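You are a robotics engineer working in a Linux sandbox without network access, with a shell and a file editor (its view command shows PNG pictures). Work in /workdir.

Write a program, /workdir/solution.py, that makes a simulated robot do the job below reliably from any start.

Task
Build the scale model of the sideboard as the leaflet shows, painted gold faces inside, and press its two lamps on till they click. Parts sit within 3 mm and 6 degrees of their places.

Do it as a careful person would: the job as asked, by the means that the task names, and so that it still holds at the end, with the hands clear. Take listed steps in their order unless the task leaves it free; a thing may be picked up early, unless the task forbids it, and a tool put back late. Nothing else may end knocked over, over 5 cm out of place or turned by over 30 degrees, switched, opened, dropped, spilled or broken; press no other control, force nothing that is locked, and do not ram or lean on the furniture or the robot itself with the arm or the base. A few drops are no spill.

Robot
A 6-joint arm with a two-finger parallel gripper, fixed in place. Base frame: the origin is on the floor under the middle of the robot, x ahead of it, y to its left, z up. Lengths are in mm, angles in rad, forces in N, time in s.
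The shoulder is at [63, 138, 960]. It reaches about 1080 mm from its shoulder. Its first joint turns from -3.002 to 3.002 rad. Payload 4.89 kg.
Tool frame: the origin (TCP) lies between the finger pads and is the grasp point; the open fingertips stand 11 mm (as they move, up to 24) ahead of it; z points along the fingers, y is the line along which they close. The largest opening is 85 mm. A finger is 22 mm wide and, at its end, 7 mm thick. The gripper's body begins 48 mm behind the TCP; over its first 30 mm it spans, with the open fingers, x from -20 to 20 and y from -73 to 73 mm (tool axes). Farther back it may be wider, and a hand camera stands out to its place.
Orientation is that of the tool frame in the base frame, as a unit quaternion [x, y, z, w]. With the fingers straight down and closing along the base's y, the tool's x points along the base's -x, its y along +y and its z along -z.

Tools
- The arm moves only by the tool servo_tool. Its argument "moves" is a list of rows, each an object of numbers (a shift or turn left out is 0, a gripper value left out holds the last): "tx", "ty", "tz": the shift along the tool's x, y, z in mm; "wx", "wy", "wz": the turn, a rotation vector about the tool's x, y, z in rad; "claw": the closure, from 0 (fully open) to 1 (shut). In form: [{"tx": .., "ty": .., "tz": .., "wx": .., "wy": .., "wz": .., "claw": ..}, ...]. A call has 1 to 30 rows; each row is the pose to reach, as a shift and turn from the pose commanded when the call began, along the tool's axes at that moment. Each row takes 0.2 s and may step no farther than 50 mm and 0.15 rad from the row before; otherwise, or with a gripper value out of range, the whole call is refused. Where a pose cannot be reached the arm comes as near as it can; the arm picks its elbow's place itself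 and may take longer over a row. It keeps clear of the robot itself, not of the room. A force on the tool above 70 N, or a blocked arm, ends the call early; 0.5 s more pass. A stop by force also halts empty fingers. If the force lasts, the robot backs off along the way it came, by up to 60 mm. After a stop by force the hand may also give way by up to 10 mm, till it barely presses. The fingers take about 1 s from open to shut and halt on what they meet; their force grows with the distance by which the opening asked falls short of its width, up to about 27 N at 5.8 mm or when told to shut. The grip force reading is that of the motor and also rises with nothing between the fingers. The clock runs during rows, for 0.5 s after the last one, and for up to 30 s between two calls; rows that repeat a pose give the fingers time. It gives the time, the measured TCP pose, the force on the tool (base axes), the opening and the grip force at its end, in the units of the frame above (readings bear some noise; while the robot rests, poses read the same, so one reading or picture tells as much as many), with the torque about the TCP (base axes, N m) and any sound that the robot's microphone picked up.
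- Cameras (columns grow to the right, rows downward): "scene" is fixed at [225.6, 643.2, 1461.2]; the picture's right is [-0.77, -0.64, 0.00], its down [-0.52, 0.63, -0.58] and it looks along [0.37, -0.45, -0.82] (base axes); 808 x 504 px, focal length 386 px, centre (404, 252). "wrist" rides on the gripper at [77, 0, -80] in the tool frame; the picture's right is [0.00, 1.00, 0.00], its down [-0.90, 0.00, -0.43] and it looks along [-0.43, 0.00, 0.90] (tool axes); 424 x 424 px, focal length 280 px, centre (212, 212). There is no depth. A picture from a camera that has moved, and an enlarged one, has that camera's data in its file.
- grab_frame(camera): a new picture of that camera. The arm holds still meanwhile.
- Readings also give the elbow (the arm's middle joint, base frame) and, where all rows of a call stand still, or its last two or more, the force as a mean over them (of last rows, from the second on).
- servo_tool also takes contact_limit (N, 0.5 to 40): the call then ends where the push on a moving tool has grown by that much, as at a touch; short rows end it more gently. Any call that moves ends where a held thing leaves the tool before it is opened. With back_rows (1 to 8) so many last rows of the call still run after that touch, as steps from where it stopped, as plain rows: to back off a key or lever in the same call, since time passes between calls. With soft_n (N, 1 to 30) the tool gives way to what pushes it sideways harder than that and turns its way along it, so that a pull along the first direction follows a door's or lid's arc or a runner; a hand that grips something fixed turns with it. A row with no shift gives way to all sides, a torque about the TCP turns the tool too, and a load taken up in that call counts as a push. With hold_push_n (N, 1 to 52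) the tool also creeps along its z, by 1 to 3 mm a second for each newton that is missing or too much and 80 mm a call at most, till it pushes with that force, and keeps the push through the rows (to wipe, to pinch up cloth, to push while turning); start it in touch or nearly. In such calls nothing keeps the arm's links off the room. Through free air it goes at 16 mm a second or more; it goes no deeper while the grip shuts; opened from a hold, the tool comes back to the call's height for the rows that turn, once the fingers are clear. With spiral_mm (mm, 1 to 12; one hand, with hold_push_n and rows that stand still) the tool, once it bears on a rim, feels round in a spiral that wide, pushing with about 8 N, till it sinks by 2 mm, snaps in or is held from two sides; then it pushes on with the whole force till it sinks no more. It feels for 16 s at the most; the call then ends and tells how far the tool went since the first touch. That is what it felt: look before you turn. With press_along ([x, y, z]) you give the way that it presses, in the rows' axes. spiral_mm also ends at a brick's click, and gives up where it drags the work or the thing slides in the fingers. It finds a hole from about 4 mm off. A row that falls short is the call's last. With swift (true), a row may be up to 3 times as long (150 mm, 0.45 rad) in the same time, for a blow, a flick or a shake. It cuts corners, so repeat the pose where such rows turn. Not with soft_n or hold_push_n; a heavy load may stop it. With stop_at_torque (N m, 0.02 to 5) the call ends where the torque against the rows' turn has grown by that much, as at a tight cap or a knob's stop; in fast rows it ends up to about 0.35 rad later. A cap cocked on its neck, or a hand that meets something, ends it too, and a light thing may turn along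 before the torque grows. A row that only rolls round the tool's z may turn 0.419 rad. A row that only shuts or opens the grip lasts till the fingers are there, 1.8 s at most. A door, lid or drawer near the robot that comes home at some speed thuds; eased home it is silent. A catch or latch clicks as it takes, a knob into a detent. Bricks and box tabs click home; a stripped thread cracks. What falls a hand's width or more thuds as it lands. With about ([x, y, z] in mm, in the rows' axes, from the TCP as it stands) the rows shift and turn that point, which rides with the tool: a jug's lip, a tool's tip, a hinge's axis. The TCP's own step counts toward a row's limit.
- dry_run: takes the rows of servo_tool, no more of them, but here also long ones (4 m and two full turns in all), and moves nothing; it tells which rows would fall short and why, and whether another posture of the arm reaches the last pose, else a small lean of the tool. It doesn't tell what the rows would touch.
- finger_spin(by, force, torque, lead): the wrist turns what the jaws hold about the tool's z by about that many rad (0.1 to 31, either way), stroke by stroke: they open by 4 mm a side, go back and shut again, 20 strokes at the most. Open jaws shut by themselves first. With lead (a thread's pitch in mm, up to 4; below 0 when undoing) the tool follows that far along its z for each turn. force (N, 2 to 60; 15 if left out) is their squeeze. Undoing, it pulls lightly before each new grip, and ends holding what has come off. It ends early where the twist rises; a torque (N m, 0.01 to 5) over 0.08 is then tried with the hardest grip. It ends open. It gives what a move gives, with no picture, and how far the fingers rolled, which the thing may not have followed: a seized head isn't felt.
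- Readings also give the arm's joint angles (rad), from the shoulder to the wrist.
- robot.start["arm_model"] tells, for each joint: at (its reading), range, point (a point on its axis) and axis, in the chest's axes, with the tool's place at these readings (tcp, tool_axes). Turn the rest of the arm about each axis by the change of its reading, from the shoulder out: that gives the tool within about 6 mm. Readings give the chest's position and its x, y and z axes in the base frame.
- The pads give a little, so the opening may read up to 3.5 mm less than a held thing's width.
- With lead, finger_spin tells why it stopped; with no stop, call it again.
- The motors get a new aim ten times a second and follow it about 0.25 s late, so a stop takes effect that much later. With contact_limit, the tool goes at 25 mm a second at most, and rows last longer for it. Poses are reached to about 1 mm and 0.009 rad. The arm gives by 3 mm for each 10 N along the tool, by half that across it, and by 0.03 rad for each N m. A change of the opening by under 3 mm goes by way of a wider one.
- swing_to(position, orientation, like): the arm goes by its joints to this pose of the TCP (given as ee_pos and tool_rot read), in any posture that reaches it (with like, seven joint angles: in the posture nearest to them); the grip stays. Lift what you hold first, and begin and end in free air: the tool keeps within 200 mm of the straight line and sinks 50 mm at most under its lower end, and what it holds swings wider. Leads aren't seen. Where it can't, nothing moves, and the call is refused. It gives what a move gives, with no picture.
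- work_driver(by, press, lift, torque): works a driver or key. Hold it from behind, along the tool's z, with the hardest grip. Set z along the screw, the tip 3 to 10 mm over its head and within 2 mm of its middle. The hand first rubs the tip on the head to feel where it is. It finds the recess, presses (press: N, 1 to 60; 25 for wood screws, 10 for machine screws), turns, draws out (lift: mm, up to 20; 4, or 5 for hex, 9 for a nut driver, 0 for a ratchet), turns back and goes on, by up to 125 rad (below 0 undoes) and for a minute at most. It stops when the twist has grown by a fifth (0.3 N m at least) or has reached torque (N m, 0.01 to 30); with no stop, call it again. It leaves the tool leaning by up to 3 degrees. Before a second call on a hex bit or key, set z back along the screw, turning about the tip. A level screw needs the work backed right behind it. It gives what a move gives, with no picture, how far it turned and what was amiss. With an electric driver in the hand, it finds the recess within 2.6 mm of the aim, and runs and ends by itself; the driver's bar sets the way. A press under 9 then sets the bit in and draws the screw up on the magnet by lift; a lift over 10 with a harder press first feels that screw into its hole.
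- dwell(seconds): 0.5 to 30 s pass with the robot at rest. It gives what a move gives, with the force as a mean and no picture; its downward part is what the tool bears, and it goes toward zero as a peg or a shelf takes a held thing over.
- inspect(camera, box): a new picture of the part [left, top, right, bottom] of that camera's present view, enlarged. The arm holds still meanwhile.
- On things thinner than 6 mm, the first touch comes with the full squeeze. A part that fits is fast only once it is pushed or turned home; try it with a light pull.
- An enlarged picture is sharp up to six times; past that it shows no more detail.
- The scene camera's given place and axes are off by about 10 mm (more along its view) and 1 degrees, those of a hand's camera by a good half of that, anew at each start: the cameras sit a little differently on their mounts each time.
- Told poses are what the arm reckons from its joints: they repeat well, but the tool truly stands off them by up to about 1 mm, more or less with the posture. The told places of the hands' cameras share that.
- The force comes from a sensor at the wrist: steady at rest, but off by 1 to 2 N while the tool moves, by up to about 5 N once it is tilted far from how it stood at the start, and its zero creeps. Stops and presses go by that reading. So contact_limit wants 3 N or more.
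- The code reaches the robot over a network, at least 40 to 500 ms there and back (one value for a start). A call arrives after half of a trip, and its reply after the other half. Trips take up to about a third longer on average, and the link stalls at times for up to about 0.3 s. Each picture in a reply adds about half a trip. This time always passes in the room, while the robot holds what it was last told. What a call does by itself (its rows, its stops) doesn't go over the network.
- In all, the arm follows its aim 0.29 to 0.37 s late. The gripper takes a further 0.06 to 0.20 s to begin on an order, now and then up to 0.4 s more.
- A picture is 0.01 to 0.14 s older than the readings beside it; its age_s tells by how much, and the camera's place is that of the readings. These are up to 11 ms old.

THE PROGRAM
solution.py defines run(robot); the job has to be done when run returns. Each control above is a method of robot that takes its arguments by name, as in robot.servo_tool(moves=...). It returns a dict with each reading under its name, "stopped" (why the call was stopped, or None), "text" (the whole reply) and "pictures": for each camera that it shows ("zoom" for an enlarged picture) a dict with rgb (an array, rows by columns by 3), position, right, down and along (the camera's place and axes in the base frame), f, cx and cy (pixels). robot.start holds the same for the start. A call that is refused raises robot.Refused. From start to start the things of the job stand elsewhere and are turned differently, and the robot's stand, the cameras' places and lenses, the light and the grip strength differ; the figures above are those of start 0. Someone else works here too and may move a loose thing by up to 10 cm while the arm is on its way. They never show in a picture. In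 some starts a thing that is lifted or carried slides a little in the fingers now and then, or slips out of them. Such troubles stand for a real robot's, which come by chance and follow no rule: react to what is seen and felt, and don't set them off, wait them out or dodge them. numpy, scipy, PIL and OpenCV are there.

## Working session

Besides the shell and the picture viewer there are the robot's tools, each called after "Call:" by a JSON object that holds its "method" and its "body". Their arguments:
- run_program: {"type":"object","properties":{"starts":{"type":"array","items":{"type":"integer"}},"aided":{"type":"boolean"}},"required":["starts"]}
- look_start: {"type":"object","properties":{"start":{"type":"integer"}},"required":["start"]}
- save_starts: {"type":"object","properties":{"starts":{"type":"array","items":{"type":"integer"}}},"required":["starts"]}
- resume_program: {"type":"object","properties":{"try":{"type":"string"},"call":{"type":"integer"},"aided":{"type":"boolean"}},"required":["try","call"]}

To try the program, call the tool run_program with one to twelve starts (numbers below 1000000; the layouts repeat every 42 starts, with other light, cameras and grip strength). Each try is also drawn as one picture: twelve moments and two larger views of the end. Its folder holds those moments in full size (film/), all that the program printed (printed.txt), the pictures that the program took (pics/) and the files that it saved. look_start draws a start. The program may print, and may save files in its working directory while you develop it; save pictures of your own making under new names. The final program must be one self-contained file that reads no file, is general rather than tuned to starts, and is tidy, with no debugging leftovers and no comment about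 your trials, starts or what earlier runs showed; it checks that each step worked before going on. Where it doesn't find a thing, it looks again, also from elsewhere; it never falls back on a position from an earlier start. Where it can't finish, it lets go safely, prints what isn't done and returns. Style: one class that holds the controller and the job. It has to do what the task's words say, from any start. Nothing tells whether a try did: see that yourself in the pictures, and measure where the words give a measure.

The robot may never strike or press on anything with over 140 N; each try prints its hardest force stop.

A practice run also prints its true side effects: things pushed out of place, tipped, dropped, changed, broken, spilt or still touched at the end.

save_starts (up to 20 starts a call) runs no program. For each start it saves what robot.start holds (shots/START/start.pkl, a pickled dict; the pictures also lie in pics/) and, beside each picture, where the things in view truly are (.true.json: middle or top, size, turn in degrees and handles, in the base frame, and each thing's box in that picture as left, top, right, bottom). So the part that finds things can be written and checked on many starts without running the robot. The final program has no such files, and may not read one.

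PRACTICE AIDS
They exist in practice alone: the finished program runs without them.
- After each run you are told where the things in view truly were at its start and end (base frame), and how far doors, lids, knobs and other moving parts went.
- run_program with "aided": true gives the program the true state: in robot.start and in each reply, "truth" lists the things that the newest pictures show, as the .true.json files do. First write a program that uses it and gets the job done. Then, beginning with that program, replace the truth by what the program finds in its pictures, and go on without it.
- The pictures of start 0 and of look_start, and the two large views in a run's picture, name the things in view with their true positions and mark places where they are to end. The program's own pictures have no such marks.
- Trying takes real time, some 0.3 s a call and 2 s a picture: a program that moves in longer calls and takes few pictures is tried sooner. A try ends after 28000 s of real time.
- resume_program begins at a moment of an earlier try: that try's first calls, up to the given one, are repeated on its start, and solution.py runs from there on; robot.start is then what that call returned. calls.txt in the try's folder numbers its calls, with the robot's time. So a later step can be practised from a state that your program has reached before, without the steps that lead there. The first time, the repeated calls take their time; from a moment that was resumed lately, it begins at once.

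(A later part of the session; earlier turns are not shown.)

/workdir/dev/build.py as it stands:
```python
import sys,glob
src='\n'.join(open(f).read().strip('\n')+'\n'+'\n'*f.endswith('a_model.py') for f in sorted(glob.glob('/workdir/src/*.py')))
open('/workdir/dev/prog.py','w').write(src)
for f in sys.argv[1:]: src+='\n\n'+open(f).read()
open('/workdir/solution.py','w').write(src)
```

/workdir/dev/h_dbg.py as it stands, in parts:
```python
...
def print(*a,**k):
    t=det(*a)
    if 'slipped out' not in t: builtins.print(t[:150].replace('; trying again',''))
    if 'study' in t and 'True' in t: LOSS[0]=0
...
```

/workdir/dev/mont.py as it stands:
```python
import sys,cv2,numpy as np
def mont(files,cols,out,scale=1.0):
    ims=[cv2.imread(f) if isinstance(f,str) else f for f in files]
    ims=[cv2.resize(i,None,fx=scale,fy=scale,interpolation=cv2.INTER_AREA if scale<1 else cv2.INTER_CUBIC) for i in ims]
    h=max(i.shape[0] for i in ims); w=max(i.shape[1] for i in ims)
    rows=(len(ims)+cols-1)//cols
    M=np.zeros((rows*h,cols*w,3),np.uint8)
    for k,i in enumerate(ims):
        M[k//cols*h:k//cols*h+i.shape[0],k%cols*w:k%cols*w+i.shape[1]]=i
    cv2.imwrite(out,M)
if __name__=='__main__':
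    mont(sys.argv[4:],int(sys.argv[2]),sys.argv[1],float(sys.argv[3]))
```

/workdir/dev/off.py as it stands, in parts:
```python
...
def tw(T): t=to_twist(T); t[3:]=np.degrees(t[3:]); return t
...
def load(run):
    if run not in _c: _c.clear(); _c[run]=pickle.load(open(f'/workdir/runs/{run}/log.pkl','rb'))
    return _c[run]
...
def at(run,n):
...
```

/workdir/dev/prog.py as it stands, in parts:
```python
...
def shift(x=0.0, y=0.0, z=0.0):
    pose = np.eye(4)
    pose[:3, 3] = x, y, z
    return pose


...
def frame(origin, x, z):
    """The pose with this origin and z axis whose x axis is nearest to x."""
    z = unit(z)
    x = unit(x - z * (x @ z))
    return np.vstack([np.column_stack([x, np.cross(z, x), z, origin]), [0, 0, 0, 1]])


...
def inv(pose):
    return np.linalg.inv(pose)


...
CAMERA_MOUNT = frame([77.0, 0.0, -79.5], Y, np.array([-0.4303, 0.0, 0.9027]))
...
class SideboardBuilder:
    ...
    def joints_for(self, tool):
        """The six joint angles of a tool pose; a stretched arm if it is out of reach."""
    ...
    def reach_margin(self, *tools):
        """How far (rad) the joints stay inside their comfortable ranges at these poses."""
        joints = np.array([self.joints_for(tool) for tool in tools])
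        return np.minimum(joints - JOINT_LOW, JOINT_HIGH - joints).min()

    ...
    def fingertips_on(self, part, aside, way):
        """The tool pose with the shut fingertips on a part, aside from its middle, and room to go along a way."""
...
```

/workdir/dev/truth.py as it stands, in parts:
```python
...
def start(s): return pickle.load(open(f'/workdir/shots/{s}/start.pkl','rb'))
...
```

```bash
cd /workdir; for d in runs/039* runs/045* runs/046*; do echo "$d $(grep -m1 '^mount' $d/detail.txt | cut -c1-70) :: $(grep ' touch ' $d/detail.txt | head -8 | awk '{printf "%s ", $3}')"; done; cat src/b_arm.py
```

```text
runs/039_start88 mount [-1.5 -1.5 8.3 0.8 0.5 0.4] base [604.5 379.3 740.] 195 :: 0.2 0.0 0.3 0.2 1.0 -2.9 -0.1 -0.1 
runs/039_start89 mount [ 0.7 1.2 -10.9 -0.5 0.2 -0.2] base [533.8 378. 739.7] 149 :: -0.3 -0.3 0.1 0.1 
runs/039_start90 mount [-1. -0.7 2.4 -0.2 0.1 -0.] base [640.1 484.7 739.5] 192 :: -0.0 -0.1 -0.2 -0.3 
runs/039_start91 mount [-1.5 2.7 20.9 0.5 0.4 -0.4] base [498. 483.5 739.1] 203 :: -0.1 -0.2 0.1 0.2 
runs/039_start93 mount [5.1 -0.2 2.2 0.3 -0. -0.2] base [605.5 237.1 739.8] 191 :: -0.7 -0.7 -0.6 -0.5 
runs/039_start94 mount [5.2 -1.2 16.3 0.1 0.4 -0.8] base [570.4 483.5 739.5] 202 :: -0.1 0.3 0.0 0.2 
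runs/045_start101 mount [1. 5.7 -0.4 0.6 -0.2 0.2] base [639.1 342.1 739.8] 159 :: -0.1 0.1 0.2 -0.0 
runs/045_start102 mount [-4.4 3.4 -7. -0.2 -0. -0.7] base [605.6 519.2 739.3] 181 :: -0.5 -0.2 -0.2 -0.2 
runs/045_start103 mount [-5.4 -1.7 9.9 -0.1 -0.1 -0.4] base [568.1 413.2 740.] 199 :: -0.4 -0.4 0.1 -0.0 
runs/045_start134 mount [ 1.7 3.2 -10.4 -0.1 0.7 -0.3] base [499.1 483.8 739.6] 138 :: -0.6 -0.6 -0.4 -0.4 
runs/045_start96 mount [9.7 4.2 10.2 -0.1 0.5 0.] base [604.1 519.6 740.1] 187 :: -0.1 -0.4 -0.1 -0.2 
runs/045_start98 mount [3.9 -2.4 -0.8 0.2 -0.4 -0.3] base [675.1 448.4 738.8] 190 :: -1.7 -0.0 -0.0 -0.1 -0.1 
runs/046_start126 mount [-0.4 3.7 1.3 -0.5 -0.3 -0.1] base [639.9 413.6 739.6] 170 :: -0.4 -0.4 -0.3 -0.6 
runs/046_start127 mount [3.2 0.5 -0.3 -0.3 -0.7 0.9] base [639.3 342.6 739.7] 213 :: -0.2 -0.2 -0.1 -0.1 
runs/046_start128 mount [-2.2 5.9 -4. 0.2 0.3 0.4] base [535.2 377.7 740.] 214 :: 0.0 -0.1 -0.1 0.0 0.0 0.1 -0.2 -0.4 
runs/046_start129 mount [-4.3 -1.1 0.3 0.2 0.4 0.5] base [568.3 343.2 739.2] 193 :: -0.0 0.1 -0.1 -0.3 
runs/046_start130 mount [-4.2 -0.9 0.8 -0.2 0.1 0.6] base [604.6 379. 740.] 201 :: -0.6 -0.7 -0.4 -0.3 
runs/046_start131 mount [-2.8 0.1 -11.8 -0.1 -0.5 0.7] base [534.8 378.7 740.6] 141 :: -0.6 -0.8 -0.5 -0.4 
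runs/046_start132 mount [3.7 -3. -7.4 0.2 -0. 0.6] base [640.7 485.2 739.9] 195 :: -0.3 -0.3 0.1 -0.1 
runs/046_start133 mount [0.4 2. 2.2 0.1 0. 0.3] base [497.3 484.8 739.6] 190 :: 0.1 0.1 0.0 0.0 
runs/046_start135 mount [1.3 2. -4.6 0. 0.1 -0.1] base [604. 237.1 739.8] 189 :: -0.1 -0.5 -0.4 -0.5 -1.1 -0.8 0.6 0.4 
runs/046_start136 mount [ 6. 4.2 -10.4 -0.4 -0.1 -0.3] base [568.7 484.2 739.5] 199 :: 0.1 0.0 0.1 0.2 
runs/046_start137 mount [2.6 1.9 -5.3 0.4 -0.2 0.3] base [674.4 449.4 739.4] 187 :: -0.4 -0.5 0.1 -0.0 
runs/046_start138 mount [ 0.9 0.5 -18.7 0.1 -0.2 -0.5] base [605. 519.8 739.3] 201 :: -2.7 -2.8 -3.2 -3.0 -2.6 -3.3 -6.0 -6.0 

class SideboardBuilder:
    """Drives the arm, keeps a model of the bench and does the job."""

    def __init__(self, robot):
        self.robot = robot
        self.things = []
        self.held = None
        self.hold = None
        self.grasp = None
        self.upright_in_hand = -Z
        self.fumbles = 0
        self.mount_error = np.eye(4)
        self.white = {}
        self.clicks = 0
        self.random = np.random.default_rng(0)
        self.reading_bias = np.zeros(3)
        self.take_reading(robot.start)
        self.tool = self.measured
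        self.whole_view = self.make_view(robot.start["pictures"]["wrist"], "wrist")
        self.bench = self.add("bench", shift(z=BENCH_HEIGHT))
        self.base = None
        self.built = []
        self.steps = [SimpleNamespace(kind=kind, seat=seat, part=None, done=False, tries=0, failures=0, checks=0,
                                      clicks=0, meddled=False) for kind, seat in STEPS]
        self.slots = []
        self.bare_spots = []

    # ------------------------------------------------------------------ world model

    def add(self, kind, pose):
        """A new thing. It is sure once it has been seen well where it is, and lost while it may be anywhere."""
        thing = SimpleNamespace(kind=kind, pose=pose, taken_from=pose, sure=False, lost=False,
                                dead_ends=[], failed_holds=[], nudges=[])
        self.things.append(thing)
        return thing

    def of_kind(self, *kinds):
        return [thing for thing in self.things if thing.kind in kinds]

    @staticmethod
    def boxes_of(things):
        return [(thing.pose @ pose, half) for thing in things for pose, half in SHAPES[thing.kind]]

    @staticmethod
    def middle(thing):
        return apply(thing.pose, SHAPES[thing.kind][0][0][:3, 3])

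    def others(self, *left_out):
        return [thing for thing in self.things if not thing.lost and all(thing is not other for other in left_out)]

    @staticmethod
    def skin(boxes, spacing):
        """Points all over the surfaces of boxes."""
        points = []
        for pose, half in boxes:
            axes = [np.linspace(-h, h, int(np.ceil(2 * h / spacing)) + 1) for h in half]
            grid = np.stack(np.meshgrid(*axes), -1).reshape(-1, 3)
            points.append(apply(pose, grid[(np.abs(grid) > half - 1e-6).any(1)]))
        return np.concatenate(points)

    @staticmethod
    def distance(points, boxes, enough=40.0):
        """Each point's signed distance to the nearest box, up to `enough`."""
        nearest, columns = np.full(len(points), enough), np.ascontiguousarray(points.T)
        poses = np.reshape([pose for pose, _ in boxes], (-1, 4, 4))
        halves = np.reshape([half for _, half in boxes], (-1, 3, 1))
        middles, spans = poses[:, :3, 3], (np.abs(poses[:, :3, :3]) @ halves)[..., 0] + enough
        near = ((middles - spans < columns.max(1)) & (middles + spans > columns.min(1))).all(1)
        for pose, half in zip(poses[near], halves[near]):
            out = np.abs(pose[:3, :3].T @ (columns - pose[:3, 3:])) - half
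            nearest = np.minimum(nearest, np.sqrt((np.maximum(out, 0) ** 2).sum(0)) + np.minimum(out.max(0), 0))
        return nearest

    @functools.cache
    def hand_cloud(self, width):
        """Points of the hand in the tool frame, and the margin that each wants."""
        boxes = hand_boxes(width)
        fine, coarse = self.skin(boxes[:4], 4.5), self.skin(boxes[4:], 12)
        return np.concatenate([fine, coarse]), np.r_[np.zeros(len(fine)), np.full(len(coarse), 5.0)]

    def loaded_cloud(self, width):
        points, margins = self.hand_cloud(round(width))
        if not self.held:
            return points, margins
        load = apply(self.grasp, self.skin(SHAPES[self.held.kind], 5))
        return np.concatenate([points, load]), np.r_[margins, np.zeros(len(load))]

    def clearance(self, tool, cloud, boxes):
        """The least room that the hand and the wrist have at this tool pose."""
        points, margins = cloud
        wrist = tool[:3, 3] - HAND_LENGTH * tool[:3, 2]
        first = self.first_joint(wrist)
        side = np.array([-np.sin(first), np.cos(first), 0])
        second = wrist + WRIST_OFFSET * unit(np.cross(side, tool[:3, 2]))
        housings = np.array([wrist, (wrist + second) / 2, second, second - SIDE_OFFSET * side])
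        return min((self.distance(apply(tool, points), boxes) - margins).min(),
                   self.distance(housings, boxes, 120.0).min() - 75)

    # ------------------------------------------------------------------ kinematics

    @staticmethod
    def first_joint(wrist):
        x, y, _ = wrist - SHOULDER
        return np.arctan2(y, x) - np.arcsin(min(1.0, SIDE_OFFSET / np.hypot(x, y)))

    def joints_for(self, tool):
        """The six joint angles of a tool pose; a stretched arm if it is out of reach."""
        x, z = tool[:3, 0], tool[:3, 2]
        wrist = tool[:3, 3] - HAND_LENGTH * z
        first = self.first_joint(wrist)
        ahead, side = turn(Z, np.degrees(first))[:3, :2].T
        fifth_axis = unit(np.cross(side, z))
        fourth = wrist + WRIST_OFFSET * fifth_axis - SHOULDER
        out, up = fourth @ ahead, fourth[2]
        bend = (out ** 2 + up ** 2 - UPPER_ARM ** 2 - FOREARM ** 2) / (2 * UPPER_ARM * FOREARM)
        elbow = np.arccos(np.clip(bend, -1, 1))
        lean = np.arctan2(out, up) - np.arctan2(FOREARM * np.sin(elbow), UPPER_ARM + FOREARM * np.cos(elbow))
        pitch = np.arctan2(fifth_axis[2], -fifth_axis @ ahead)
        roll = np.arctan2(np.cross(fifth_axis, x) @ z, fifth_axis @ x)
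        return np.array([first, lean, elbow, lean + elbow - pitch, np.arccos(np.clip(z @ side, -1, 1)), roll])

    @staticmethod
    def tool_for(joints):
        q = np.degrees(joints)
        return (shift(*SHOULDER) @ turn(Z, q[0]) @ turn(Y, q[1]) @ shift(0, SIDE_OFFSET, UPPER_ARM)
                @ turn(Y, q[2]) @ shift(z=FOREARM) @ turn(Y, -q[3]) @ shift(WRIST_OFFSET)
                @ turn(X, 90 - q[4]) @ turn(Y, 180) @ turn(Z, q[5]) @ shift(z=HAND_LENGTH))

    def reach_margin(self, *tools):
        """How far (rad) the joints stay inside their comfortable ranges at these poses."""
        joints = np.array([self.joints_for(tool) for tool in tools])
        return np.minimum(joints - JOINT_LOW, JOINT_HIGH - joints).min()

    @staticmethod
    def outward(point):
        """The level direction away from the robot at a point."""
        return unit((point - SHOULDER) * [1, 1, 0])

    # ------------------------------------------------------------------ motion

    def take_reading(self, reading):
        self.reading = reading
        self.width = reading["width"]
        self.clicks += any(sound in str(reading.get("heard")) for sound in ("snap", "click"))
        self.measured = shift(*(np.array(reading["ee_pos"]) + self.reading_bias))
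        self.measured[:3, :3] = Rotation.from_quat(reading["tool_rot"]).as_matrix()

    def set_tool(self, tool):
        self.tool = tool
        if self.held:
            self.held.pose = tool @ self.grasp

    def send(self, poses, width=None, **options):
        """One servo call through these poses. Returns why it stopped early, or None."""
        names = ("tx", "ty", "tz", "wx", "wy", "wz")
        rows = [dict(zip(names, map(float, to_twist(inv(self.tool) @ pose)))) for pose in poses]
        if width is not None:
            for row in rows:
                row["claw"] = float(np.clip(1 - width / OPEN, 0, 1))
        try:
            self.take_reading(self.robot.servo_tool(moves=rows, **options))
        except self.robot.Refused as refusal:
            raise Trouble(f"a move was refused: {refusal}") from refusal
        stopped = self.reading["stopped"]
        if not stopped and "out of reach" in self.reading["text"]:
            stopped = "out of reach"
        astray = np.linalg.norm(self.measured[:3, 3] - poses[-1][:3, 3]) > 4
        self.set_tool(self.measured if stopped or astray else poses[-1])
        if self.held and width is None and self.width < self.hold.width - 3.5:
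            part, self.held = self.held, None
            part.sure, part.lost = False, True
            raise Trouble(f"the {part.kind} slipped out of the fingers")
        return stopped

    @staticmethod
    def between(start, goal, step, angle=0.11):
        """Evenly spaced poses along the straight way, ending with the goal."""
        twist = to_twist(inv(start) @ goal)
        count = int(np.ceil(max(np.linalg.norm(twist[:3]) / step, np.linalg.norm(twist[3:]) / angle, 0.1)))
        return [start @ from_twist(twist * i / count) for i in range(1, count + 1)]

    def follow(self, poses, width=None, **options):
        """Runs through closely spaced poses, in as many calls as that takes."""
        while poses:
            turned = [np.linalg.norm(to_twist(inv(self.tool) @ pose)[3:]) > 1.6 for pose in poses[:30]]
            count = turned.index(True) if any(turned) else 30
            first = self.between(self.tool, poses[0], 48, 0.14)
            stopped = self.send(first + poses[1:count + 1 - len(first)], width, **options)
            if stopped:
                return stopped
            poses = poses[max(1, count + 1 - len(first)):]
        return None

    def slide(self, goal, step=25, width=None, **options):
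        return self.follow(self.between(self.tool, goal, step), width, **options)

    def feel(self, goal, limit):
        """Slides to the goal in the arm's own smallest steps (1 mm, half a degree) and stops at a touch."""
        point = self.grasp[:3, 3] if self.held else np.zeros(3)
        move, half_degree = inv(self.tool) @ goal, np.radians(0.5)
        twist = np.r_[np.zeros(3), np.round(to_twist(move)[3:] / half_degree) * half_degree]
        twist[:3] = np.round(apply(move, point) - apply(from_twist(twist), point))
        return self.slide(self.tool @ from_twist(twist), 5, contact_limit=limit) if twist.any() else None

    def set_width(self, width):
        self.send([self.tool], width)

    def route(self, start, goal, height, pull):
        """Up from the start, over by the joints, down to the goal."""
        corners = [shift(*(Z * (height - pose[2, 3]) - pull * self.outward(pose[:3, 3]))) @ pose
                   for pose in (start, goal)]
        if self.reach_margin(*corners) < -0.05:
            return None
        first, last = (self.joints_for(corner) for corner in corners)
        for count in range(1, 120):
            over = [self.tool_for(first + (last - first) * i / count) for i in range(count + 1)]
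            if all(len(self.between(a, b, 40)) == 1 for a, b in zip(over, over[1:])):
                break
        poses = self.between(start, corners[0], 30) + over[1:] + self.between(corners[1], goal, 25)
        return [pose for before, pose in zip([start] + poses, poses) if not np.allclose(before, pose, atol=1e-3)]

    def travel(self, goal, width=None):
        """Takes the hand and its load to the goal along the lowest route with room to spare."""
        boxes = self.boxes_of(self.others(self.held))
        cloud = self.loaded_cloud(max(self.width, width or 0))
        ends = [(pose[:3, 3], self.clearance(pose, cloud, boxes)) for pose in (self.tool, goal)]
        height = max(self.tool[2, 3], goal[2, 3])
        if np.linalg.norm((goal - self.tool)[:2, 3]) > 40:
            hanging = min((cloud[0] @ pose[2, :3]).min() for pose in (self.tool, goal))
            height = max(height, self.bench.pose[2, 3] + SHADE_TOP + 12 - hanging)
        best, best_spare = None, -np.inf
        for rise, pull in itertools.product((0, 35, 70, 120, 190), (0, 50, 110)):
            poses = self.route(self.tool, goal, height + rise, pull)
            if poses is None:
                continue
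            spare = 0.0
            for before, pose in zip([self.tool] + poses, poses):
                for probe in self.between(before, pose, 20):
                    wanted = min([22] + [room - 2 + 0.15 * np.linalg.norm(probe[:3, 3] - end) for end, room in ends])
                    spare = min(spare, self.clearance(probe, cloud, boxes) - wanted)
                if spare < best_spare:
                    break
            if spare > best_spare:
                best, best_spare = poses, spare
            if spare >= 0:
                break
        if best is None or best_spare < -15:
            raise Trouble("no free way for the hand")
        stopped = self.follow(best or [goal], width)
        if stopped:
            raise Trouble(f"the arm was stopped on its way: {stopped}")
```

```bash
cd /workdir; sed -n 355,380p runs/046_start138/calls.txt | cut -c1-260; cat dev/h_dbg.py
```

```text
355 1006.3 s servo_tool
356 1007.7 s servo_tool
357 1010.3 s servo_tool
358 1014.5 s servo_tool
359 1015.6 s servo_tool
360 1015.8 s inspect
361 1019.8 s servo_tool
362 1023.6 s servo_tool
363 1026.7 s servo_tool
364 1028.9 s servo_tool
365 1033.4 s servo_tool
366 1034.8 s servo_tool
367 1035.0 s inspect
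368 1038.1 s servo_tool
369 1038.2 s inspect
370 1041.4 s servo_tool
371 1041.5 s inspect
372 1054.1 s servo_tool
373 1054.2 s inspect
374 1058.2 s servo_tool
375 1062.0 s servo_tool
376 1065.0 s servo_tool
377 1067.1 s servo_tool
378 1071.6 s servo_tool
379 1073.0 s servo_tool
380 1073.2 s inspect
import pickle,time,traceback
np.set_printoptions(precision=1,suppress=True,linewidth=170)
B=SideboardBuilder; B.scores=[0]; B.best=0
import builtins,re
DET=open('detail.txt','w')
def det(*a):
    t=re.sub(r' +',' ',' '.join(map(str,a)).replace('np.float64','').replace('array','').replace('[ ','[').replace(' ]',']')); DET.write(t+'\n'); DET.flush(); return t
def print(*a,**k):
    t=det(*a)
    if 'slipped out' not in t: builtins.print(t[:150].replace('; trying again',''))
    if 'study' in t and 'True' in t: LOSS[0]=0
def _ov(b,view,things,label):
    S=2;im=cv2.resize(np.clip(view.rgb[...,::-1],0,255).astype(np.uint8),None,fx=S,fy=S,interpolation=cv2.INTER_CUBIC)
    for t in things:
        if t.kind=='bench': continue
        _,px,_=b.seen_edges(view,t)
        for x,y in (px+0.5)*S-0.5: cv2.circle(im,(int(x*16),int(y*16)),14,(255,0,255) if t is things[0] else (255,255,0),-1,cv2.LINE_AA,4)
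    cv2.putText(im,label,(4,24),cv2.FONT_HERSHEY_SIMPLEX,0.8,(0,255,255),2,cv2.LINE_AA); return im
def tw(T): t=to_twist(T); t[3:]=np.degrees(t[3:]); return t
def state(b): return dict(things=[(t.kind,t.pose.copy(),getattr(t,'sure',0)) for t in b.things],lost=[t.lost for t in b.things],steps=[([i for i,t in enumerate(b.things) if t is s.part],s.done) for s in b.steps],hold_i=[i for i,h in enumerate(holds(b.held.kind)) if h is b.hold] if b.held else [],mount=b.mount_error,white=dict(b.white),tool=b.tool,grasp=b.grasp,bias=b.reading_bias,
    held=[i for i,t in enumerate(b.things) if t is b.held],built=[[i for i,t in enumerate(b.things) if t is q][0] for q in b.built],slots=[(r.kind,s) for r,s in b.slots],bare=b.bare_spots,call=NC[0])
LOSS=[0]; TRUTH=[[]]; QUIET=[0]; NC=[0]; LOG=[]; NV=[0]
class Rob:
    def __init__(s,r): s._r=r; s.start=r.start; s.Refused=r.Refused
    def __getattr__(s,n):
        f=getattr(s._r,n)
        def g(**k):
            NC[0]+=1; r=f(**k); tr=r.get('truth'); TRUTH[0]=(tr.get('things',[]) if isinstance(tr,dict) else tr) if tr else TRUTH[0]
            if n=='servo_tool' and not QUIET[0] and (r['stopped'] and 'as much as was asked' not in r['stopped'] or r.get('heard')): det(f'    #{NC[0]} {str(r["stopped"])[17:100]} w={r["width"]}',r.get('heard',''))
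            return r
        return g
_shoot=B.shoot
def shoot(b,*a,**k):
    v=_shoot(b,*a,**k); NV[0]+=1; v.n=NV[0]; b.last=v
    LOG.append(dict(n=v.n,view=SimpleNamespace(rgb=v.rgb.astype(np.uint8),told=v.told,camera=v.camera,width=v.width,f=v.f,centre=v.centre),state=state(b),truth=TRUTH[0])); return v
B.shoot=shoot
def snap(b,name,first=None):
    th=([first] if first else [])+b.others(first); cv2.imwrite(f'v{b.last.n:03}_{name.replace(" ","")}.jpg',_ov(b,b.last,th,f'{b.last.n} {name}'))
def rel(b,t): T=inv(b.base.pose)@t.pose; return np.r_[T[:3,3],np.degrees(np.arctan2(T[1,0],T[0,0])),np.degrees(np.arccos(np.clip(T[2,2],-1,1)))]
def wrap(name,after):
    f=getattr(B,name)
    def g(b,*a,**k):
        pre=(b.base.pose.copy() if b.base else None); r=f(b,*a,**k); after(b,r,pre,*a); return r
    setattr(B,name,g)
_fit=B.fit
def fit(b,things,views,*a,**k):
    r=_fit(b,things,views,*a,**k); b.scores=(getattr(b,'scores',[])+[round(r,2)])[-2:]
    if traceback.extract_stack()[-2].name=='confirm': det(f'  pre v{b.last.n} {r:.2f}',rel(b,things[0])); snap(b,'pre '+things[0].kind,things[0])
    return r
B.fit=fit
wrap('survey',lambda b,r,pre:(det('mount',tw(b.mount_error),'base',b.base.pose[:3,3],len(b.bare_spots)),[det(' ',t.kind,rel(b,t),t.sure) for t in b.things[2:] if t.kind not in RACKS]))
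wrap('read_rack',lambda b,r,pre,rack:snap(b,rack.kind))
wrap('study',lambda b,r,pre,p,*a:((det if r and b.base and not LOSS[0] else print)(f'  study v{b.last.n} {p.kind} {r} {b.best:.2f}',rel(b,p),terr(b,p)),snap(b,'study '+p.kind,p)))
NAME={'divider':'divider','end panel':'end panel','back panel':'long','left door':'left-hand','right door':'right-hand','shelf':'shelf','top':'top','lamp':'lamp'}
MID={'divider':(0,0,26),'end panel':(0,2.5,26),'back panel':(0,0,26),'left door':(0,-1,26),'right door':(0,-1,26),'shelf':(0,0,2.5),'top':(0,0,1.5),'lamp':(0,0,44.5)}
def terr(b,p):
    c=apply(p.pose,MID[p.kind]); ts=[t for t in TRUTH[0] if NAME[p.kind] in t['name']]
    if not ts: return ''
    t=min(ts,key=lambda t:np.linalg.norm(np.array(t['centre'])-c))
    return f"true-est {p.pose[:3,:3].T@(np.array(t['centre'])-c)} tilt {t.get('tilt')}/{np.degrees(np.arccos(min(1,p.pose[2,2]))):.0f}"
wrap('measure_grasp',lambda b,r,pre,v,*sl:(det(f'  grasp v{b.last.n} #{NC[0]} {r:.2f}',tw(b.grasp@b.hold.pose)[[0,2,4]],terr(b,b.held)),snap(b,'aim '+b.held.kind,b.held)))
wrap('push_home',lambda b,r,pre,p,g,h:(det if r else print)(f'  home {p.kind} #{NC[0]} {r}',tw(inv(g)@p.pose)))
wrap('check',lambda b,r,pre,q:((det if r else print)(f'  seated {q.kind} v{b.last.n} {r} {b.scores}',np.array(b.misfit(q.part,q.seat)),terr(b,q.part),'t',b.reading['t']),snap(b,'check '+q.kind,q.part)))
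wrap('rummage',lambda b,r,pre,p,pl:(det(f'  rummage v{b.last.n} {p.kind} {r} {b.best:.2f}',rel(b,p),terr(b,p)),snap(b,'rum '+p.kind,p)))
for _n in ('shove','drag'): wrap(_n,lambda b,r,pre,p,w,*a,_n=_n:r and det(f'  {_n}',b.base.pose[:3,:3].T@w,'tool z',b.tool[2,2].round(2)))
wrap('touch',lambda b,r,pre,t:det(f'  touch #{NC[0]} {r:.1f}',b.reading['force']))
wrap('feel_seated',lambda b,r,pre,p,s:(det if r else print)(f'  felt {p.kind} {r}'))
for _n in ('nudge','regrip','review','set_down','find_model'): wrap(_n,lambda b,r,pre,*a,_n=_n:print(f'  {_n} #{NC[0]}'))
wrap('plan',lambda b,r,pre,p,seat,*a:any(f.name=='helps' for f in traceback.extract_stack()) or det(f'{p.kind} #{NC[0]}',None if r is None else (r[0].width,tw(r[0].pose)[:3],(p.pose@r[0].pose)[2,2].round(2),round(r[0].cost,1),r[1][0].kind)))
wrap('follow_base',lambda b,r,pre,v:det(f'  base v{b.last.n} {r} {max(b.scores)}',tw(inv(pre)@b.base.pose)[[0,1,5]]))
_send=B.send
def send(b,*a,**k):
    p=b.held
    if p: t0=p.taken_from; z0=b.tool[:3,3].copy(); tz=(t0@inv(b.grasp))[:3,3]
    try: return _send(b,*a,**k)
    except Trouble as e:
        if p: print(f'  LOST #{NC[0]} {p.kind} w{b.hold.width} at',rel(b,p)[:3].round()); LOSS[0]=1
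        raise
B.send=send
_rank=B.rank
def rank(b,thing,views,spread,guesses):
    r=_rank(b,thing,views,spread,guesses); b.best=r[0][0]
    if thing.kind in MID: det('   id',thing.kind,[round(float(x[0]),2) for x in r[:4]])
    return r
B.rank=rank
def judge(b):
    if not b.base: return
    b.shoot()
    if not TRUTH[0]: return
    base=[t for t in TRUTH[0] if 'base' in t['name']]
    if not base: return print('JUDGE no base')
    T=shift(*base[0]['centre'][:2],740)@turn(Z,base[0]['yaw']); out=[]
    for k,seat in STEPS:
        c=apply(T@seat,MID[k]); ts=[t for t in TRUTH[0] if NAME[k] in t['name']]
        t=min(ts,key=lambda t:np.linalg.norm(np.array(t['centre'])-c)) if ts else None
        out.append('%.1f'%np.linalg.norm(np.array(t['centre'])-c) if t else '?')
    print('JUDGE',*out)
def unplain(o):
    if isinstance(o,tuple) and len(o)==2 and isinstance(o[0],str) and o[0]=='nd': return np.array(o[1])
    if isinstance(o,tuple) and len(o)==2 and isinstance(o[0],str) and o[0]=='ns': return SimpleNamespace(**unplain(o[1]))
    if isinstance(o,dict): return {k:unplain(v) for k,v in o.items()}
    if isinstance(o,(list,tuple)): return type(o)(unplain(v) for v in o)
    return o
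def restore(rob):
    st=unplain(RES); w=dict(st['wrist']); w['rgb']=np.zeros(w['rgb'],np.uint8)
    rob.start=dict(rob.start); rob.start['pictures']=dict(wrist=w); b=B(rob)
    b.things=[]
    for k,p,s in st['things']: b.add(k,p).sure=s
    b.bench=b.things[0]; b.base=b.things[1]; b.mount_error=st['mount']; b.white=st['white']; b.tool=b.measured=st['tool']; b.grasp=st['grasp']; b.reading_bias=st['bias']
    b.held=b.things[st['held'][0]] if st['held'] else None; b.built=[b.things[i] for i in st['built']]; b.slots=[(b.of_kind(k)[0],s) for k,s in st['slots']]; b.bare_spots=st['bare']
    for t,l in zip(b.things,st['lost']): t.lost=l
    for q,(i,d) in zip(b.steps,st['steps']): q.part=b.things[i[0]] if i else None; q.done=d
    if b.held: b.hold=holds(b.held.kind)[st['hold_i'][0]]
    NC[0]=st['call']; NV[0]=st['n']; B.survey=lambda b:None
    return b
def run(robot):
    rob=Rob(robot); b=restore(rob) if 'RES' in globals() else B(rob); t=time.process_time()
    try: globals().get('experiment',B.run)(b)
    except Exception: builtins.print(traceback.format_exc()[-700:])
    judge(b); print('t',b.reading['t'],'cpu',round(time.process_time()-t),'calls',NC[0],'pics',NV[0])
    pickle.dump(dict(log=LOG,start=rob.start,end=state(b)),open('log.pkl','wb'))

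_adv0=B.advance
def advance0(b,step):
    if time.process_time()>1100: step.tries=99; raise Trouble('dev time limit')
    return _adv0(b,step)
B.advance=advance0
wrap('square_top',lambda b,r,pre:(print('  top',apply(inv(b.base.pose)@b.of_kind('top')[0].pose,spots((-92,92),0,0))[:,1],b.scores),snap(b,'square')))
```

```bash
cd /workdir; grep -n " touch " runs/046_start138/detail.txt | sed -n 1,12p; ls runs/046_start138/film | head -20; sed -n 190,215p runs/046_start138/detail.txt; cd dev; sed -n 1,80p off.py
```

```text
203: touch #363 -2.7 [-0.5, 0.1, 1.0]
213: touch #376 -2.8 [-0.7, 0.0, 1.0]
233: touch #415 -3.2 [-0.4, 0.3, 1.3]
243: touch #428 -3.0 [-1.3, 0.3, 1.0]
261: touch #463 -2.6 [-0.7, 0.0, 1.4]
271: touch #476 -3.3 [-0.6, -0.1, 0.9]
289: touch #511 -6.0 [-0.7, -0.1, 0.4]
299: touch #524 -6.0 [-0.8, -0.3, 0.5]
313: touch #547 -6.0 [-1.0, 0.0, 0.3]
323: touch #560 -6.0 [-0.8, 0.0, 0.1]
341: touch #596 -2.8 [-0.9, 0.4, 1.2]
351: touch #609 -2.9 [-0.9, 0.0, 0.9]
00_0s.png
01_41s.png
02_128s.png
03_183s.png
04_266s.png
05_477s.png
06_697s.png
07_1115s.png
08_1304s.png
09_1526s.png
10_1879s.png
11_2139s.png
 id shelf [0.76, 0.76, 0.45, 0.43]
 id shelf [0.76, 0.76, 0.76, 0.76]
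 study v121 shelf True 0.76 [214.5 -37.4 8.9 109.5 15.] true-est [-0.4 -0.1 1.4] tilt 14/15
shelf #333 (45, ([6.2, 0. , 24.6]), (-0.96), 2.7, 'base')
 pre v122 0.81 [215.1 -38.1 8.9 109.2 15.]
 pre v123 0.76 [215.2 -38.2 8.9 109.1 15.]
 grasp v124 #342 0.79 [-0.4 -0.5 0.3] true-est [1. 0. 1.6] tilt 14/15
 grasp v125 #345 0.71 [-0.4 -0.3 -0.5] true-est [1.7 0.2 1.8] tilt 18/19
 base v126 True 0.81 [0.1 0.2 -0.1]
 grasp v127 #348 0.74 [-0.2 -0.3 -0.9] true-est [0.7 0.5 1.9] tilt 17/19
 grasp v128 #350 0.72 [-0.1 -0.5 -1.1] true-est [0.8 -0. 1.7] tilt 17/18
 home shelf #355 True [-0.2 0.2 -0.8 -0.2 -0. 0.2]
 base v129 True 0.74 [-0.1 0.2 -0.]
 touch #363 -2.7 [-0.5, 0.1, 1.0]
 felt shelf False
 seated shelf v129 False [0.8, 0.84] [0. 0. 0.] true-est [-0.8 0.3 0.2] tilt 0/0 t 1028.9
 base v130 True 0.91 [0. 0. 0.]
 base v131 True 0.91 [0. 0. 0.]
 base v132 True 0.9 [0. -0. 0.]
 id shelf [0.6, 0.59, 0.54, 0.54]
 id shelf [0.68, 0.67, 0.67, 0.67]
 study v132 shelf True 0.68 [-59.8 1. 75.4 0.7 1.] true-est [-3.8 -0.5 2.8] tilt 0/1
 base v133 True 0.75 [-0.1 0.1 -0.]
 touch #376 -2.8 [-0.7, 0.0, 1.0]
 felt shelf False
 seated shelf v133 False [0.83, 0.88] [0. 0. 0.] true-est [-0.8 0.2 0.2] tilt 0/0 t 1067.1
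import sys,pickle,numpy as np,cv2
sys.path.insert(0,'/workdir/dev')
from prog import *
np.set_printoptions(precision=1,suppress=True,linewidth=170)
def tw(T): t=to_twist(T); t[3:]=np.degrees(t[3:]); return t
_c={}
def load(run):
    if run not in _c: _c.clear(); _c[run]=pickle.load(open(f'/workdir/runs/{run}/log.pkl','rb'))
    return _c[run]
def view(run,n):
    l=[l for l in load(run)['log'] if l['n']==n][0]; v=SimpleNamespace(**vars(l['view'])); v.rgb=v.rgb.astype(np.float32); v.novelty=1.0; return v
def at(run,n):
    d=load(run); l=[l for l in d['log'] if l['n']==n][0]; st=l['state']
    b=SideboardBuilder(SimpleNamespace(start=d['start'])); b.things=[]
    for k,p,s in st['things']: b.add(k,p).sure=s
    b.bench=b.things[0]; b.base=b.things[1] if len(b.things)>1 else None; b.mount_error=st['mount']; b.white=st['white']; b.tool=st['tool']; b.grasp=st['grasp']; b.hold=st.get('hold'); b.width=l['view'].width
    b.held=b.things[st['held'][0]] if st['held'] else None; b.built=[b.things[i] for i in st['built']]; b.slots=[(b.of_kind(k)[0],s) for k,s in st['slots']]; b.bare_spots=st['bare']
    for t,q in zip(b.things,st.get('lost',[])): t.lost=q
    for q,(i,dn) in zip(b.steps,st.get('steps',[])): q.part=b.things[i[0]] if i else None; q.done=dn
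    if st.get('hold_i'): b.hold=holds(b.held.kind)[st['hold_i'][0]]
    b.truth=l.get('truth')
    return b,view(run,n)
def ov(b,view,things,label='',S=2):
    im=cv2.resize(np.clip(view.rgb[...,::-1],0,255).astype(np.uint8),None,fx=S,fy=S,interpolation=cv2.INTER_CUBIC)
    for t in things:
        if t.kind=='bench': continue
        _,px,_=b.seen_edges(view,t)
        for x,y in (px+0.5)*S-0.5: cv2.circle(im,(int(x*16),int(y*16)),14,(255,0,255) if t is things[0] else (255,255,0),-1,cv2.LINE_AA,4)
    cv2.putText(im,label,(4,24),cv2.FONT_HERSHEY_SIMPLEX,0.8,(0,255,255),2,cv2.LINE_AA); return im
```

View /workdir/runs/046_start138/film.png

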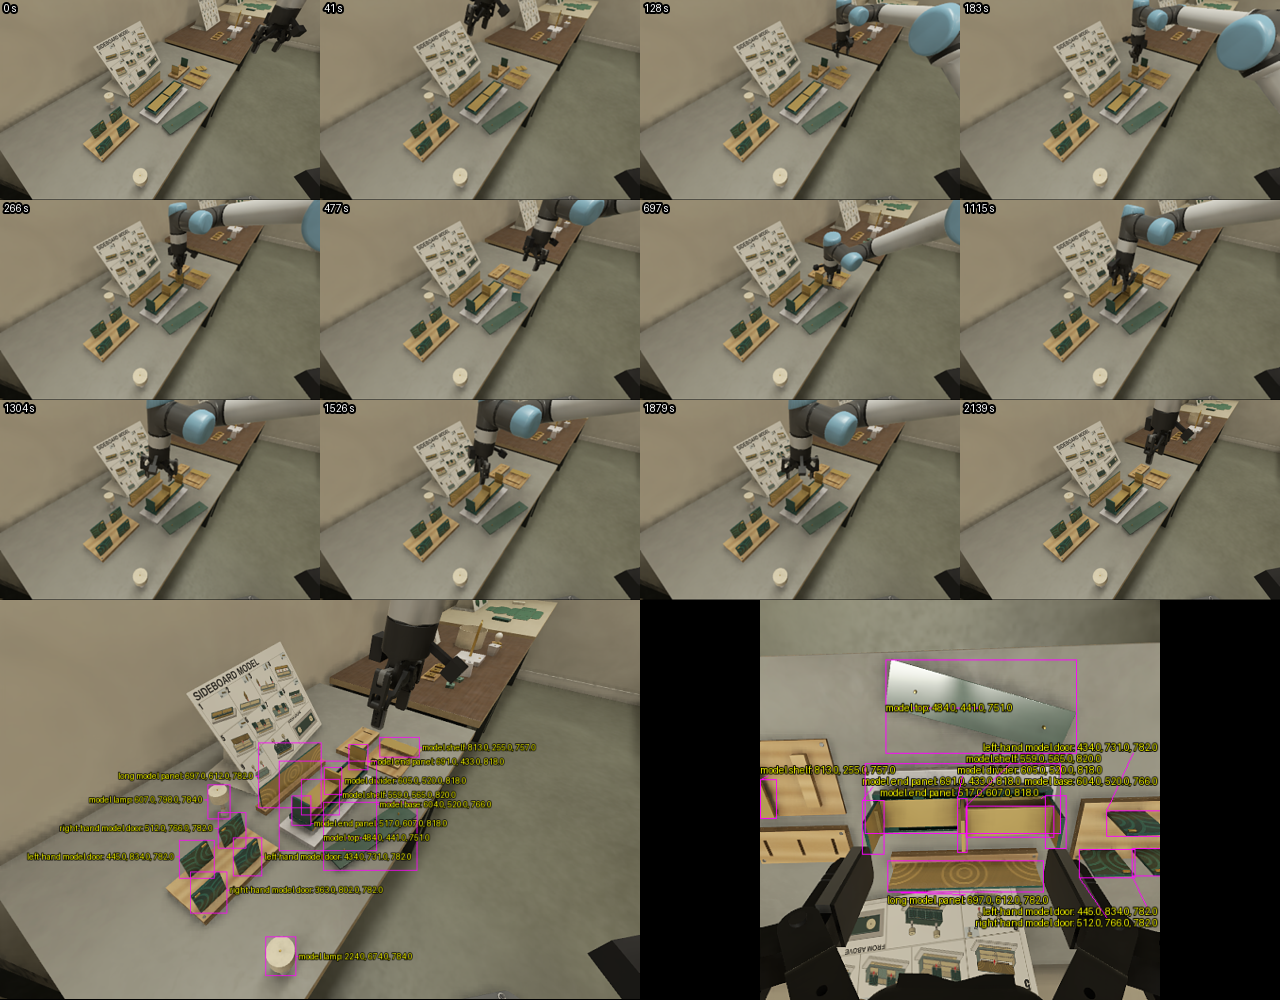

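```bash
cd /workdir; python3 dev/build.py; cd dev; cat > t32.py <<'E'
from off import *
run='046_start138'
for n in (126,128,129,130,133):
    b,v=at(run,n); l=[l for l in load(run)['log'] if l['n']==n][0]
    print(n,'bias',l['state']['bias'],'base',b.base.pose[:3,3],tw(b.base.pose)[3:], 'w',v.width)
b,v=at(run,129)
st=b.steps[3]; part=st.part; part.pose=b.base.pose@st.seat
for share in (-.5,.5):
    t=b.fingertips_on(part,share*59.5*part.pose[:3,0],np.zeros(3))
    print(tw(inv(b.base.pose)@t), t[2,2], b.reach_margin(t), b.joints_for(t))
print([ (t['name'],t['centre'],t.get('tilt'),t.get('yaw')) for t in b.truth])
E
python3 t32.py; cd ..; python3 dev/mont.py /tmp/m.png 2 0.7 runs/046_start138/v129_*.jpg runs/046_start138/v133_*.jpg; cat src/c_eyes.py | head -80
```

```text
126 bias [ 1.7 -1.1 -3.6] base [604.4 519.6 739.3] [  0.   -0.  -44.9] w 44.5
128 bias [ 1.8 -1.2 -3.9] base [604.6 519.7 739.3] [  0.  -0. -45.] w 44.5
129 bias [ 2.2  3.5 -3. ] base [604.6 519.7 739.3] [  0.  -0. -45.] w 84.8
130 bias [ 2.4  0.7 -3.9] base [604.7 519.9 739.3] [  0.  -0. -45.] w 85.2
133 bias [ 2.1  3.3 -3.1] base [604.8 519.8 739.3] [  0.   -0.  -44.9] w 85.2
[ -92.4    0.   107.2 -102.4 -148.1    0. ] -1.0 0.23893303956060086 [0.7 0.8 1.3 2.  1.6 2.7]
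[ -32.9    0.   107.2 -108.1 -143.9    0. ] -1.0 0.2397381681576709 [0.6 0.8 1.3 2.  1.6 2.7]
[('model end panel', [516.0, 608.0, 818.0], 3, -135.0), ('model end panel', [691.0, 433.0, 818.0], 0, 45.0), ('model divider', [605.0, 519.0, 818.0], 0, -135.0), ('model shelf', [559.0, 566.0, 821.0], 0, 136.0), ('model shelf', [813.0, 255.0, 757.0], 0, 45.0), ('long model panel', [697.0, 612.0, 782.0], 0, -45.0), ('left-hand model door', [434.0, 731.0, 782.0], 0, -45.0), ('left-hand model door', [445.0, 834.0, 782.0], 0, -45.0), ('right-hand model door', [363.0, 802.0, 782.0], 0, -45.0), ('right-hand model door', [512.0, 766.0, 782.0], 0, -45.0), ('model top', [484.0, 441.0, 751.0], 0, -61.0), ('model lamp', [607.0, 798.0, 784.0], 0, 53.0), ('model lamp', [224.0, 674.0, 784.0], 0, -22.0), ('model base', [604.0, 520.0, 766.0], 0, -45.0), ('leaflet', [892.0, 675.0, 873.0], 0, -34.0)]
    # ------------------------------------------------------------------ pictures

    def make_view(self, picture, camera):
        told = frame(picture["position"], np.array(picture["right"]), np.array(picture["along"]))
        return SimpleNamespace(rgb=picture["rgb"].astype(np.float32), told=told, camera=camera, width=self.width,
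                               f=picture["f"], centre=np.array([picture["cx"], picture["cy"]]) - 0.5, novelty=1.0)

    def eye(self, view):
        """The camera's true pose for a view."""
        return view.told @ self.mount_error if view.camera == "wrist" else view.told

    @staticmethod
    def project(view, eye, points):
        local = (points - eye[:3, 3]) @ eye[:3, :3]
        return view.centre + view.f * local[..., :2] / np.maximum(local[..., 2:], 1.0)

    def around(self, thing, border):
        """The corners of a thing's boxes, grown by a border."""
        return np.concatenate([corners_of(pose, half + border) for pose, half in self.boxes_of([thing])])

    def shoot(self, points=None):
        """A picture of the hand camera; enlarged round these points, if any are given."""
        size = len(self.whole_view.rgb)
        half = size / 2
        if points is not None:
            eye = self.tool @ CAMERA_MOUNT @ self.mount_error
            pixels = np.clip(self.project(self.whole_view, eye, points), 0, size)
            half = np.clip(np.ptp(pixels, axis=0).max() / 2, size / 10, size / 2)
        if half > 0.45 * size:
            picture = self.robot.grab_frame(camera="wrist")["pictures"]["wrist"]
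        else:
            middle = np.clip((pixels.min(0) + pixels.max(0)) / 2, half, size - half)
            area = [int(edge) for edge in np.r_[middle - half, middle + half]]
            picture = self.robot.inspect(camera="wrist", box=area)["pictures"]["zoom"]
        view = self.make_view(picture, "wrist")
        self.set_tool(view.told @ inv(CAMERA_MOUNT))
        self.reading_bias = self.tool[:3, 3] - np.array(self.reading["ee_pos"])
        self.measured = self.tool
        return view

    @staticmethod
    def free_way(origin, points, boxes, slack):
        """The share of the way from the origin to each point that runs clear of the boxes, shrunk by the slack."""
        share = np.ones(len(points))
        for pose, half in boxes:
            start = (origin - pose[:3, 3]) @ pose[:3, :3]
            way = (points - origin) @ pose[:3, :3]
            way[np.abs(way) < 1e-9] = 1e-9
            a, b = (slack - half - start) / way, (half - slack - start) / way
            enter, leave = np.minimum(a, b).max(1), np.maximum(a, b).min(1)
            share = np.where((enter < leave) & (leave > 0), np.minimum(share, enter), share)
        return share

    def hidden(self, origin, points, boxes, slack):
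        """Which points lie in or behind a box, seen from the origin."""
        return self.free_way(origin, points, boxes, slack) < 1

    def range_map(self, view, boxes):
        """For each pixel, how far it is from the camera to the nearest box."""
        eye, size = self.eye(view), len(view.rgb)
        pixels = spots(np.arange(0.5, size, 2), np.arange(0.5, size, 2), 0)[:, 1::-1]
        rays = unit(np.column_stack([pixels - view.centre, np.full(len(pixels), view.f)]))
        ranges = 2000 * self.free_way(eye[:3, 3], apply(eye, 2000 * rays), boxes, 1.0)
        return cv2.resize(ranges.reshape(int(np.sqrt(len(ranges))), -1), (size, size), interpolation=cv2.INTER_NEAREST)

    @staticmethod
    def hand_in_view(view):
        """The boxes of the hand that may cover a part of the picture."""
        if view.camera != "wrist":
            return []
        tool = view.told @ inv(CAMERA_MOUNT)
        return [(tool @ pose, half) for pose, half in hand_boxes(view.width)[:11]]

    def cover(self, view, boxes):
        """The mask of the pixels that these boxes cover."""
        mask = np.zeros(view.rgb.shape[:2], np.uint8)
        for pose, half in boxes:
            corners = np.clip(self.project(view, self.eye(view), corners_of(pose, half + 2)), -9000, 9000)
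            cv2.fillConvexPoly(mask, cv2.convexHull(corners.astype(np.int32)), 1)
        return mask
```

View /tmp/m.png

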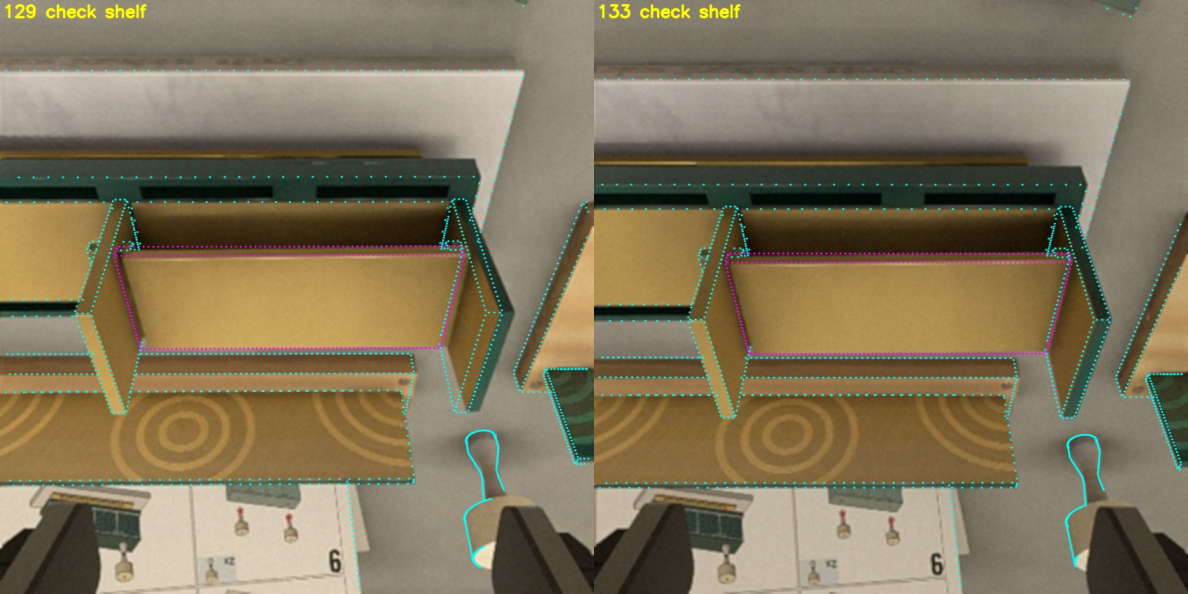

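```bash
cd /workdir/dev; cat > t33.py <<'E'
from off import *
import glob,os
for d in sorted(glob.glob('/workdir/runs/046*'))+sorted(glob.glob('/workdir/runs/045*')):
    run=os.path.basename(d); L=load(run)['log']
    B=np.array([l['state']['bias'] for l in L]); R=np.array([l['state']['tool'][:3,:3] for l in L])
    Bt=np.einsum('nij,ni->nj',R,B)
    st=load(run)['start']; p=st['pictures']['wrist']
    T=shift(*st['ee_pos']); T[:3,:3]=Rotation.from_quat(st['tool_rot']).as_matrix()
    told=frame(p['position'],np.array(p['right']),np.array(p['along']))
    print(run,'base-frame',B.mean(0),B.std(0),'tool-frame',Bt.mean(0),Bt.std(0),'start',tw(inv(T)@told@inv(CAMERA_MOUNT)))
E
python3 t33.py
```

```text
046_start126 base-frame [-0.2  0.6 -0.2] [0.2 0.2 0.2] tool-frame [0.  0.3 0.2] [0.4 0.4 0.3] start [ 0.4  0.7  0.3  0.1  0.1 -0.1]
046_start127 base-frame [-0.2 -0.6 -0. ] [0.2 0.2 0.2] tool-frame [-0.  -0.3 -0. ] [0.5 0.4 0.2] start [-0.1 -0.8 -0.2 -0.  -0.   0. ]
046_start128 base-frame [ 0.6 -0.4 -0. ] [0.2 0.2 0.2] tool-frame [-0.4 -0.1 -0. ] [0.4 0.5 0.3] start [-1.  -0.5  0.1 -0.1 -0.   0. ]
046_start129 base-frame [-0.5  0.6 -0.2] [0.2 0.2 0.2] tool-frame [0.3 0.3 0.2] [0.5 0.5 0.2] start [ 0.4  0.5  0.3 -0.1 -0.  -0. ]
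046_start130 base-frame [ 0.3  0.4 -0. ] [0.2 0.2 0.2] tool-frame [-0.2  0.2  0. ] [0.4 0.4 0.3] start [-0.2  0.4 -0.4 -0.  -0.   0.1]
046_start131 base-frame [ 0.7  0.5 -0.1] [0.2 0.2 0.2] tool-frame [-0.3  0.4  0.1] [0.5 0.5 0.2] start [-0.5  0.7  0.  -0.  -0.1  0. ]
046_start132 base-frame [ 0.5  0.8 -0.2] [0.2 0.2 0.3] tool-frame [-0.3  0.2  0.2] [0.6 0.7 0.3] start [-0.5  0.8 -0.  -0.1 -0.   0.1]
046_start133 base-frame [-0.6  0.3 -0.1] [0.2 0.2 0.2] tool-frame [0.2 0.2 0.1] [0.4 0.5 0.3] start [ 0.6  0.2 -0.1  0.  -0.   0. ]
046_start135 base-frame [-0.5  0.5 -0.2] [0.2 0.2 0.2] tool-frame [0.2 0.3 0.2] [0.5 0.5 0.3] start [0.8 0.4 0.3 0.1 0.1 0. ]
046_start136 base-frame [-0.6  0.  -0. ] [0.2 0.2 0.2] tool-frame [0.2 0.1 0. ] [0.3 0.5 0.2] start [ 0.7  0.2 -0.2  0.1 -0.  -0.1]
046_start137 base-frame [-0.8  0.4 -0.3] [0.2 0.2 0.2] tool-frame [0.3 0.1 0.3] [0.6 0.6 0.2] start [ 0.9  0.4  0.  -0.1  0.   0. ]
046_start138 base-frame [ 1.   1.2 -4. ] [1.4 1.7 0.6] tool-frame [-2.1  0.4  4.3] [0.5 0.4 0.2] start [-2.3  0.6  4.   0.1 -0.1 -0.1]
045_start101 base-frame [-0.4 -0.7 -0.1] [0.2 0.2 0.2] tool-frame [ 0.1 -0.5  0. ] [0.5 0.4 0.2] start [ 0.3 -0.9  0.  -0.   0.1  0.1]
045_start102 base-frame [ 0.5  0.3 -0. ] [0.2 0.2 0.2] tool-frame [-0.3  0.2  0. ] [0.4 0.4 0.3] start [-0.4  0.2  0.1 -0.  -0.  -0.1]
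045_start103 base-frame [-0.6 -0.2 -0.1] [0.2 0.2 0.2] tool-frame [ 0.2 -0.2  0. ] [0.4 0.5 0.2] start [ 0.5 -0.2 -0.2  0.1  0.  -0. ]
045_start134 base-frame [ 0.6 -0.7 -0.2] [0.2 0.2 0.2] tool-frame [-0.2 -0.3  0.1] [0.6 0.5 0.3] start [-0.6 -0.7 -0.1  0.  -0.1  0. ]
045_start96 base-frame [-0.4 -0.4  0. ] [0.2 0.2 0.2] tool-frame [ 0.1 -0.3 -0.1] [0.4 0.4 0.3] start [ 0.2 -0.4 -0.1 -0.  -0.1 -0. ]
045_start98 base-frame [ 0.4 -0.3 -0.1] [0.2 0.2 0.2] tool-frame [-0.3 -0.1  0.1] [0.4 0.4 0.3] start [-0.3 -0.3  0.2 -0.1  0.2 -0. ]
```

```bash
cd /workdir/dev; ls ../shots | tr '\n' ' '; cat > t34.py <<'E'
from off import *
import glob,os
out=[]
for f in sorted(glob.glob('/workdir/shots/*/start.pkl'),key=lambda f:int(f.split('/')[-2])):
    st=pickle.load(open(f,'rb')); p=st['pictures']['wrist']
    T=shift(*st['ee_pos']); T[:3,:3]=Rotation.from_quat(st['tool_rot']).as_matrix()
    told=frame(p['position'],np.array(p['right']),np.array(p['along']))
    d=tw(inv(T)@told@inv(CAMERA_MOUNT)); out.append(d)
    if abs(d[2])>0.7 or abs(d[:2]).max()>1.4 or abs(d[3:]).max()>0.3: print(f.split('/')[-2],d,p['f'],p['rgb'].shape)
print(len(out),np.median(out,0),np.median(np.abs(out),0))
E
python3 t34.py; grep -n "CAMERA_MOUNT" ../src/*.py
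```

```text
0 1 10 11 12 13 14 15 16 17 18 19 2 3 4 5 6 7 8 9 20 [-0.2  0.2  0.1  0.   0.   0. ] [0.3 0.4 0.2 0.  0.  0. ]
../src/a_model.py:238:CAMERA_MOUNT = frame([77.0, 0.0, -79.5], Y, np.array([-0.4303, 0.0, 0.9027]))
../src/c_eyes.py:26:            eye = self.tool @ CAMERA_MOUNT @ self.mount_error
../src/c_eyes.py:36:        self.set_tool(view.told @ inv(CAMERA_MOUNT))
../src/c_eyes.py:71:        tool = view.told @ inv(CAMERA_MOUNT)
../src/c_eyes.py:89:        return camera @ inv(CAMERA_MOUNT @ self.mount_error)
../src/c_eyes.py:116:                cost += 150 * (1 - self.exposure(part, (tool @ CAMERA_MOUNT)[:3, 3])) if part else 0
```

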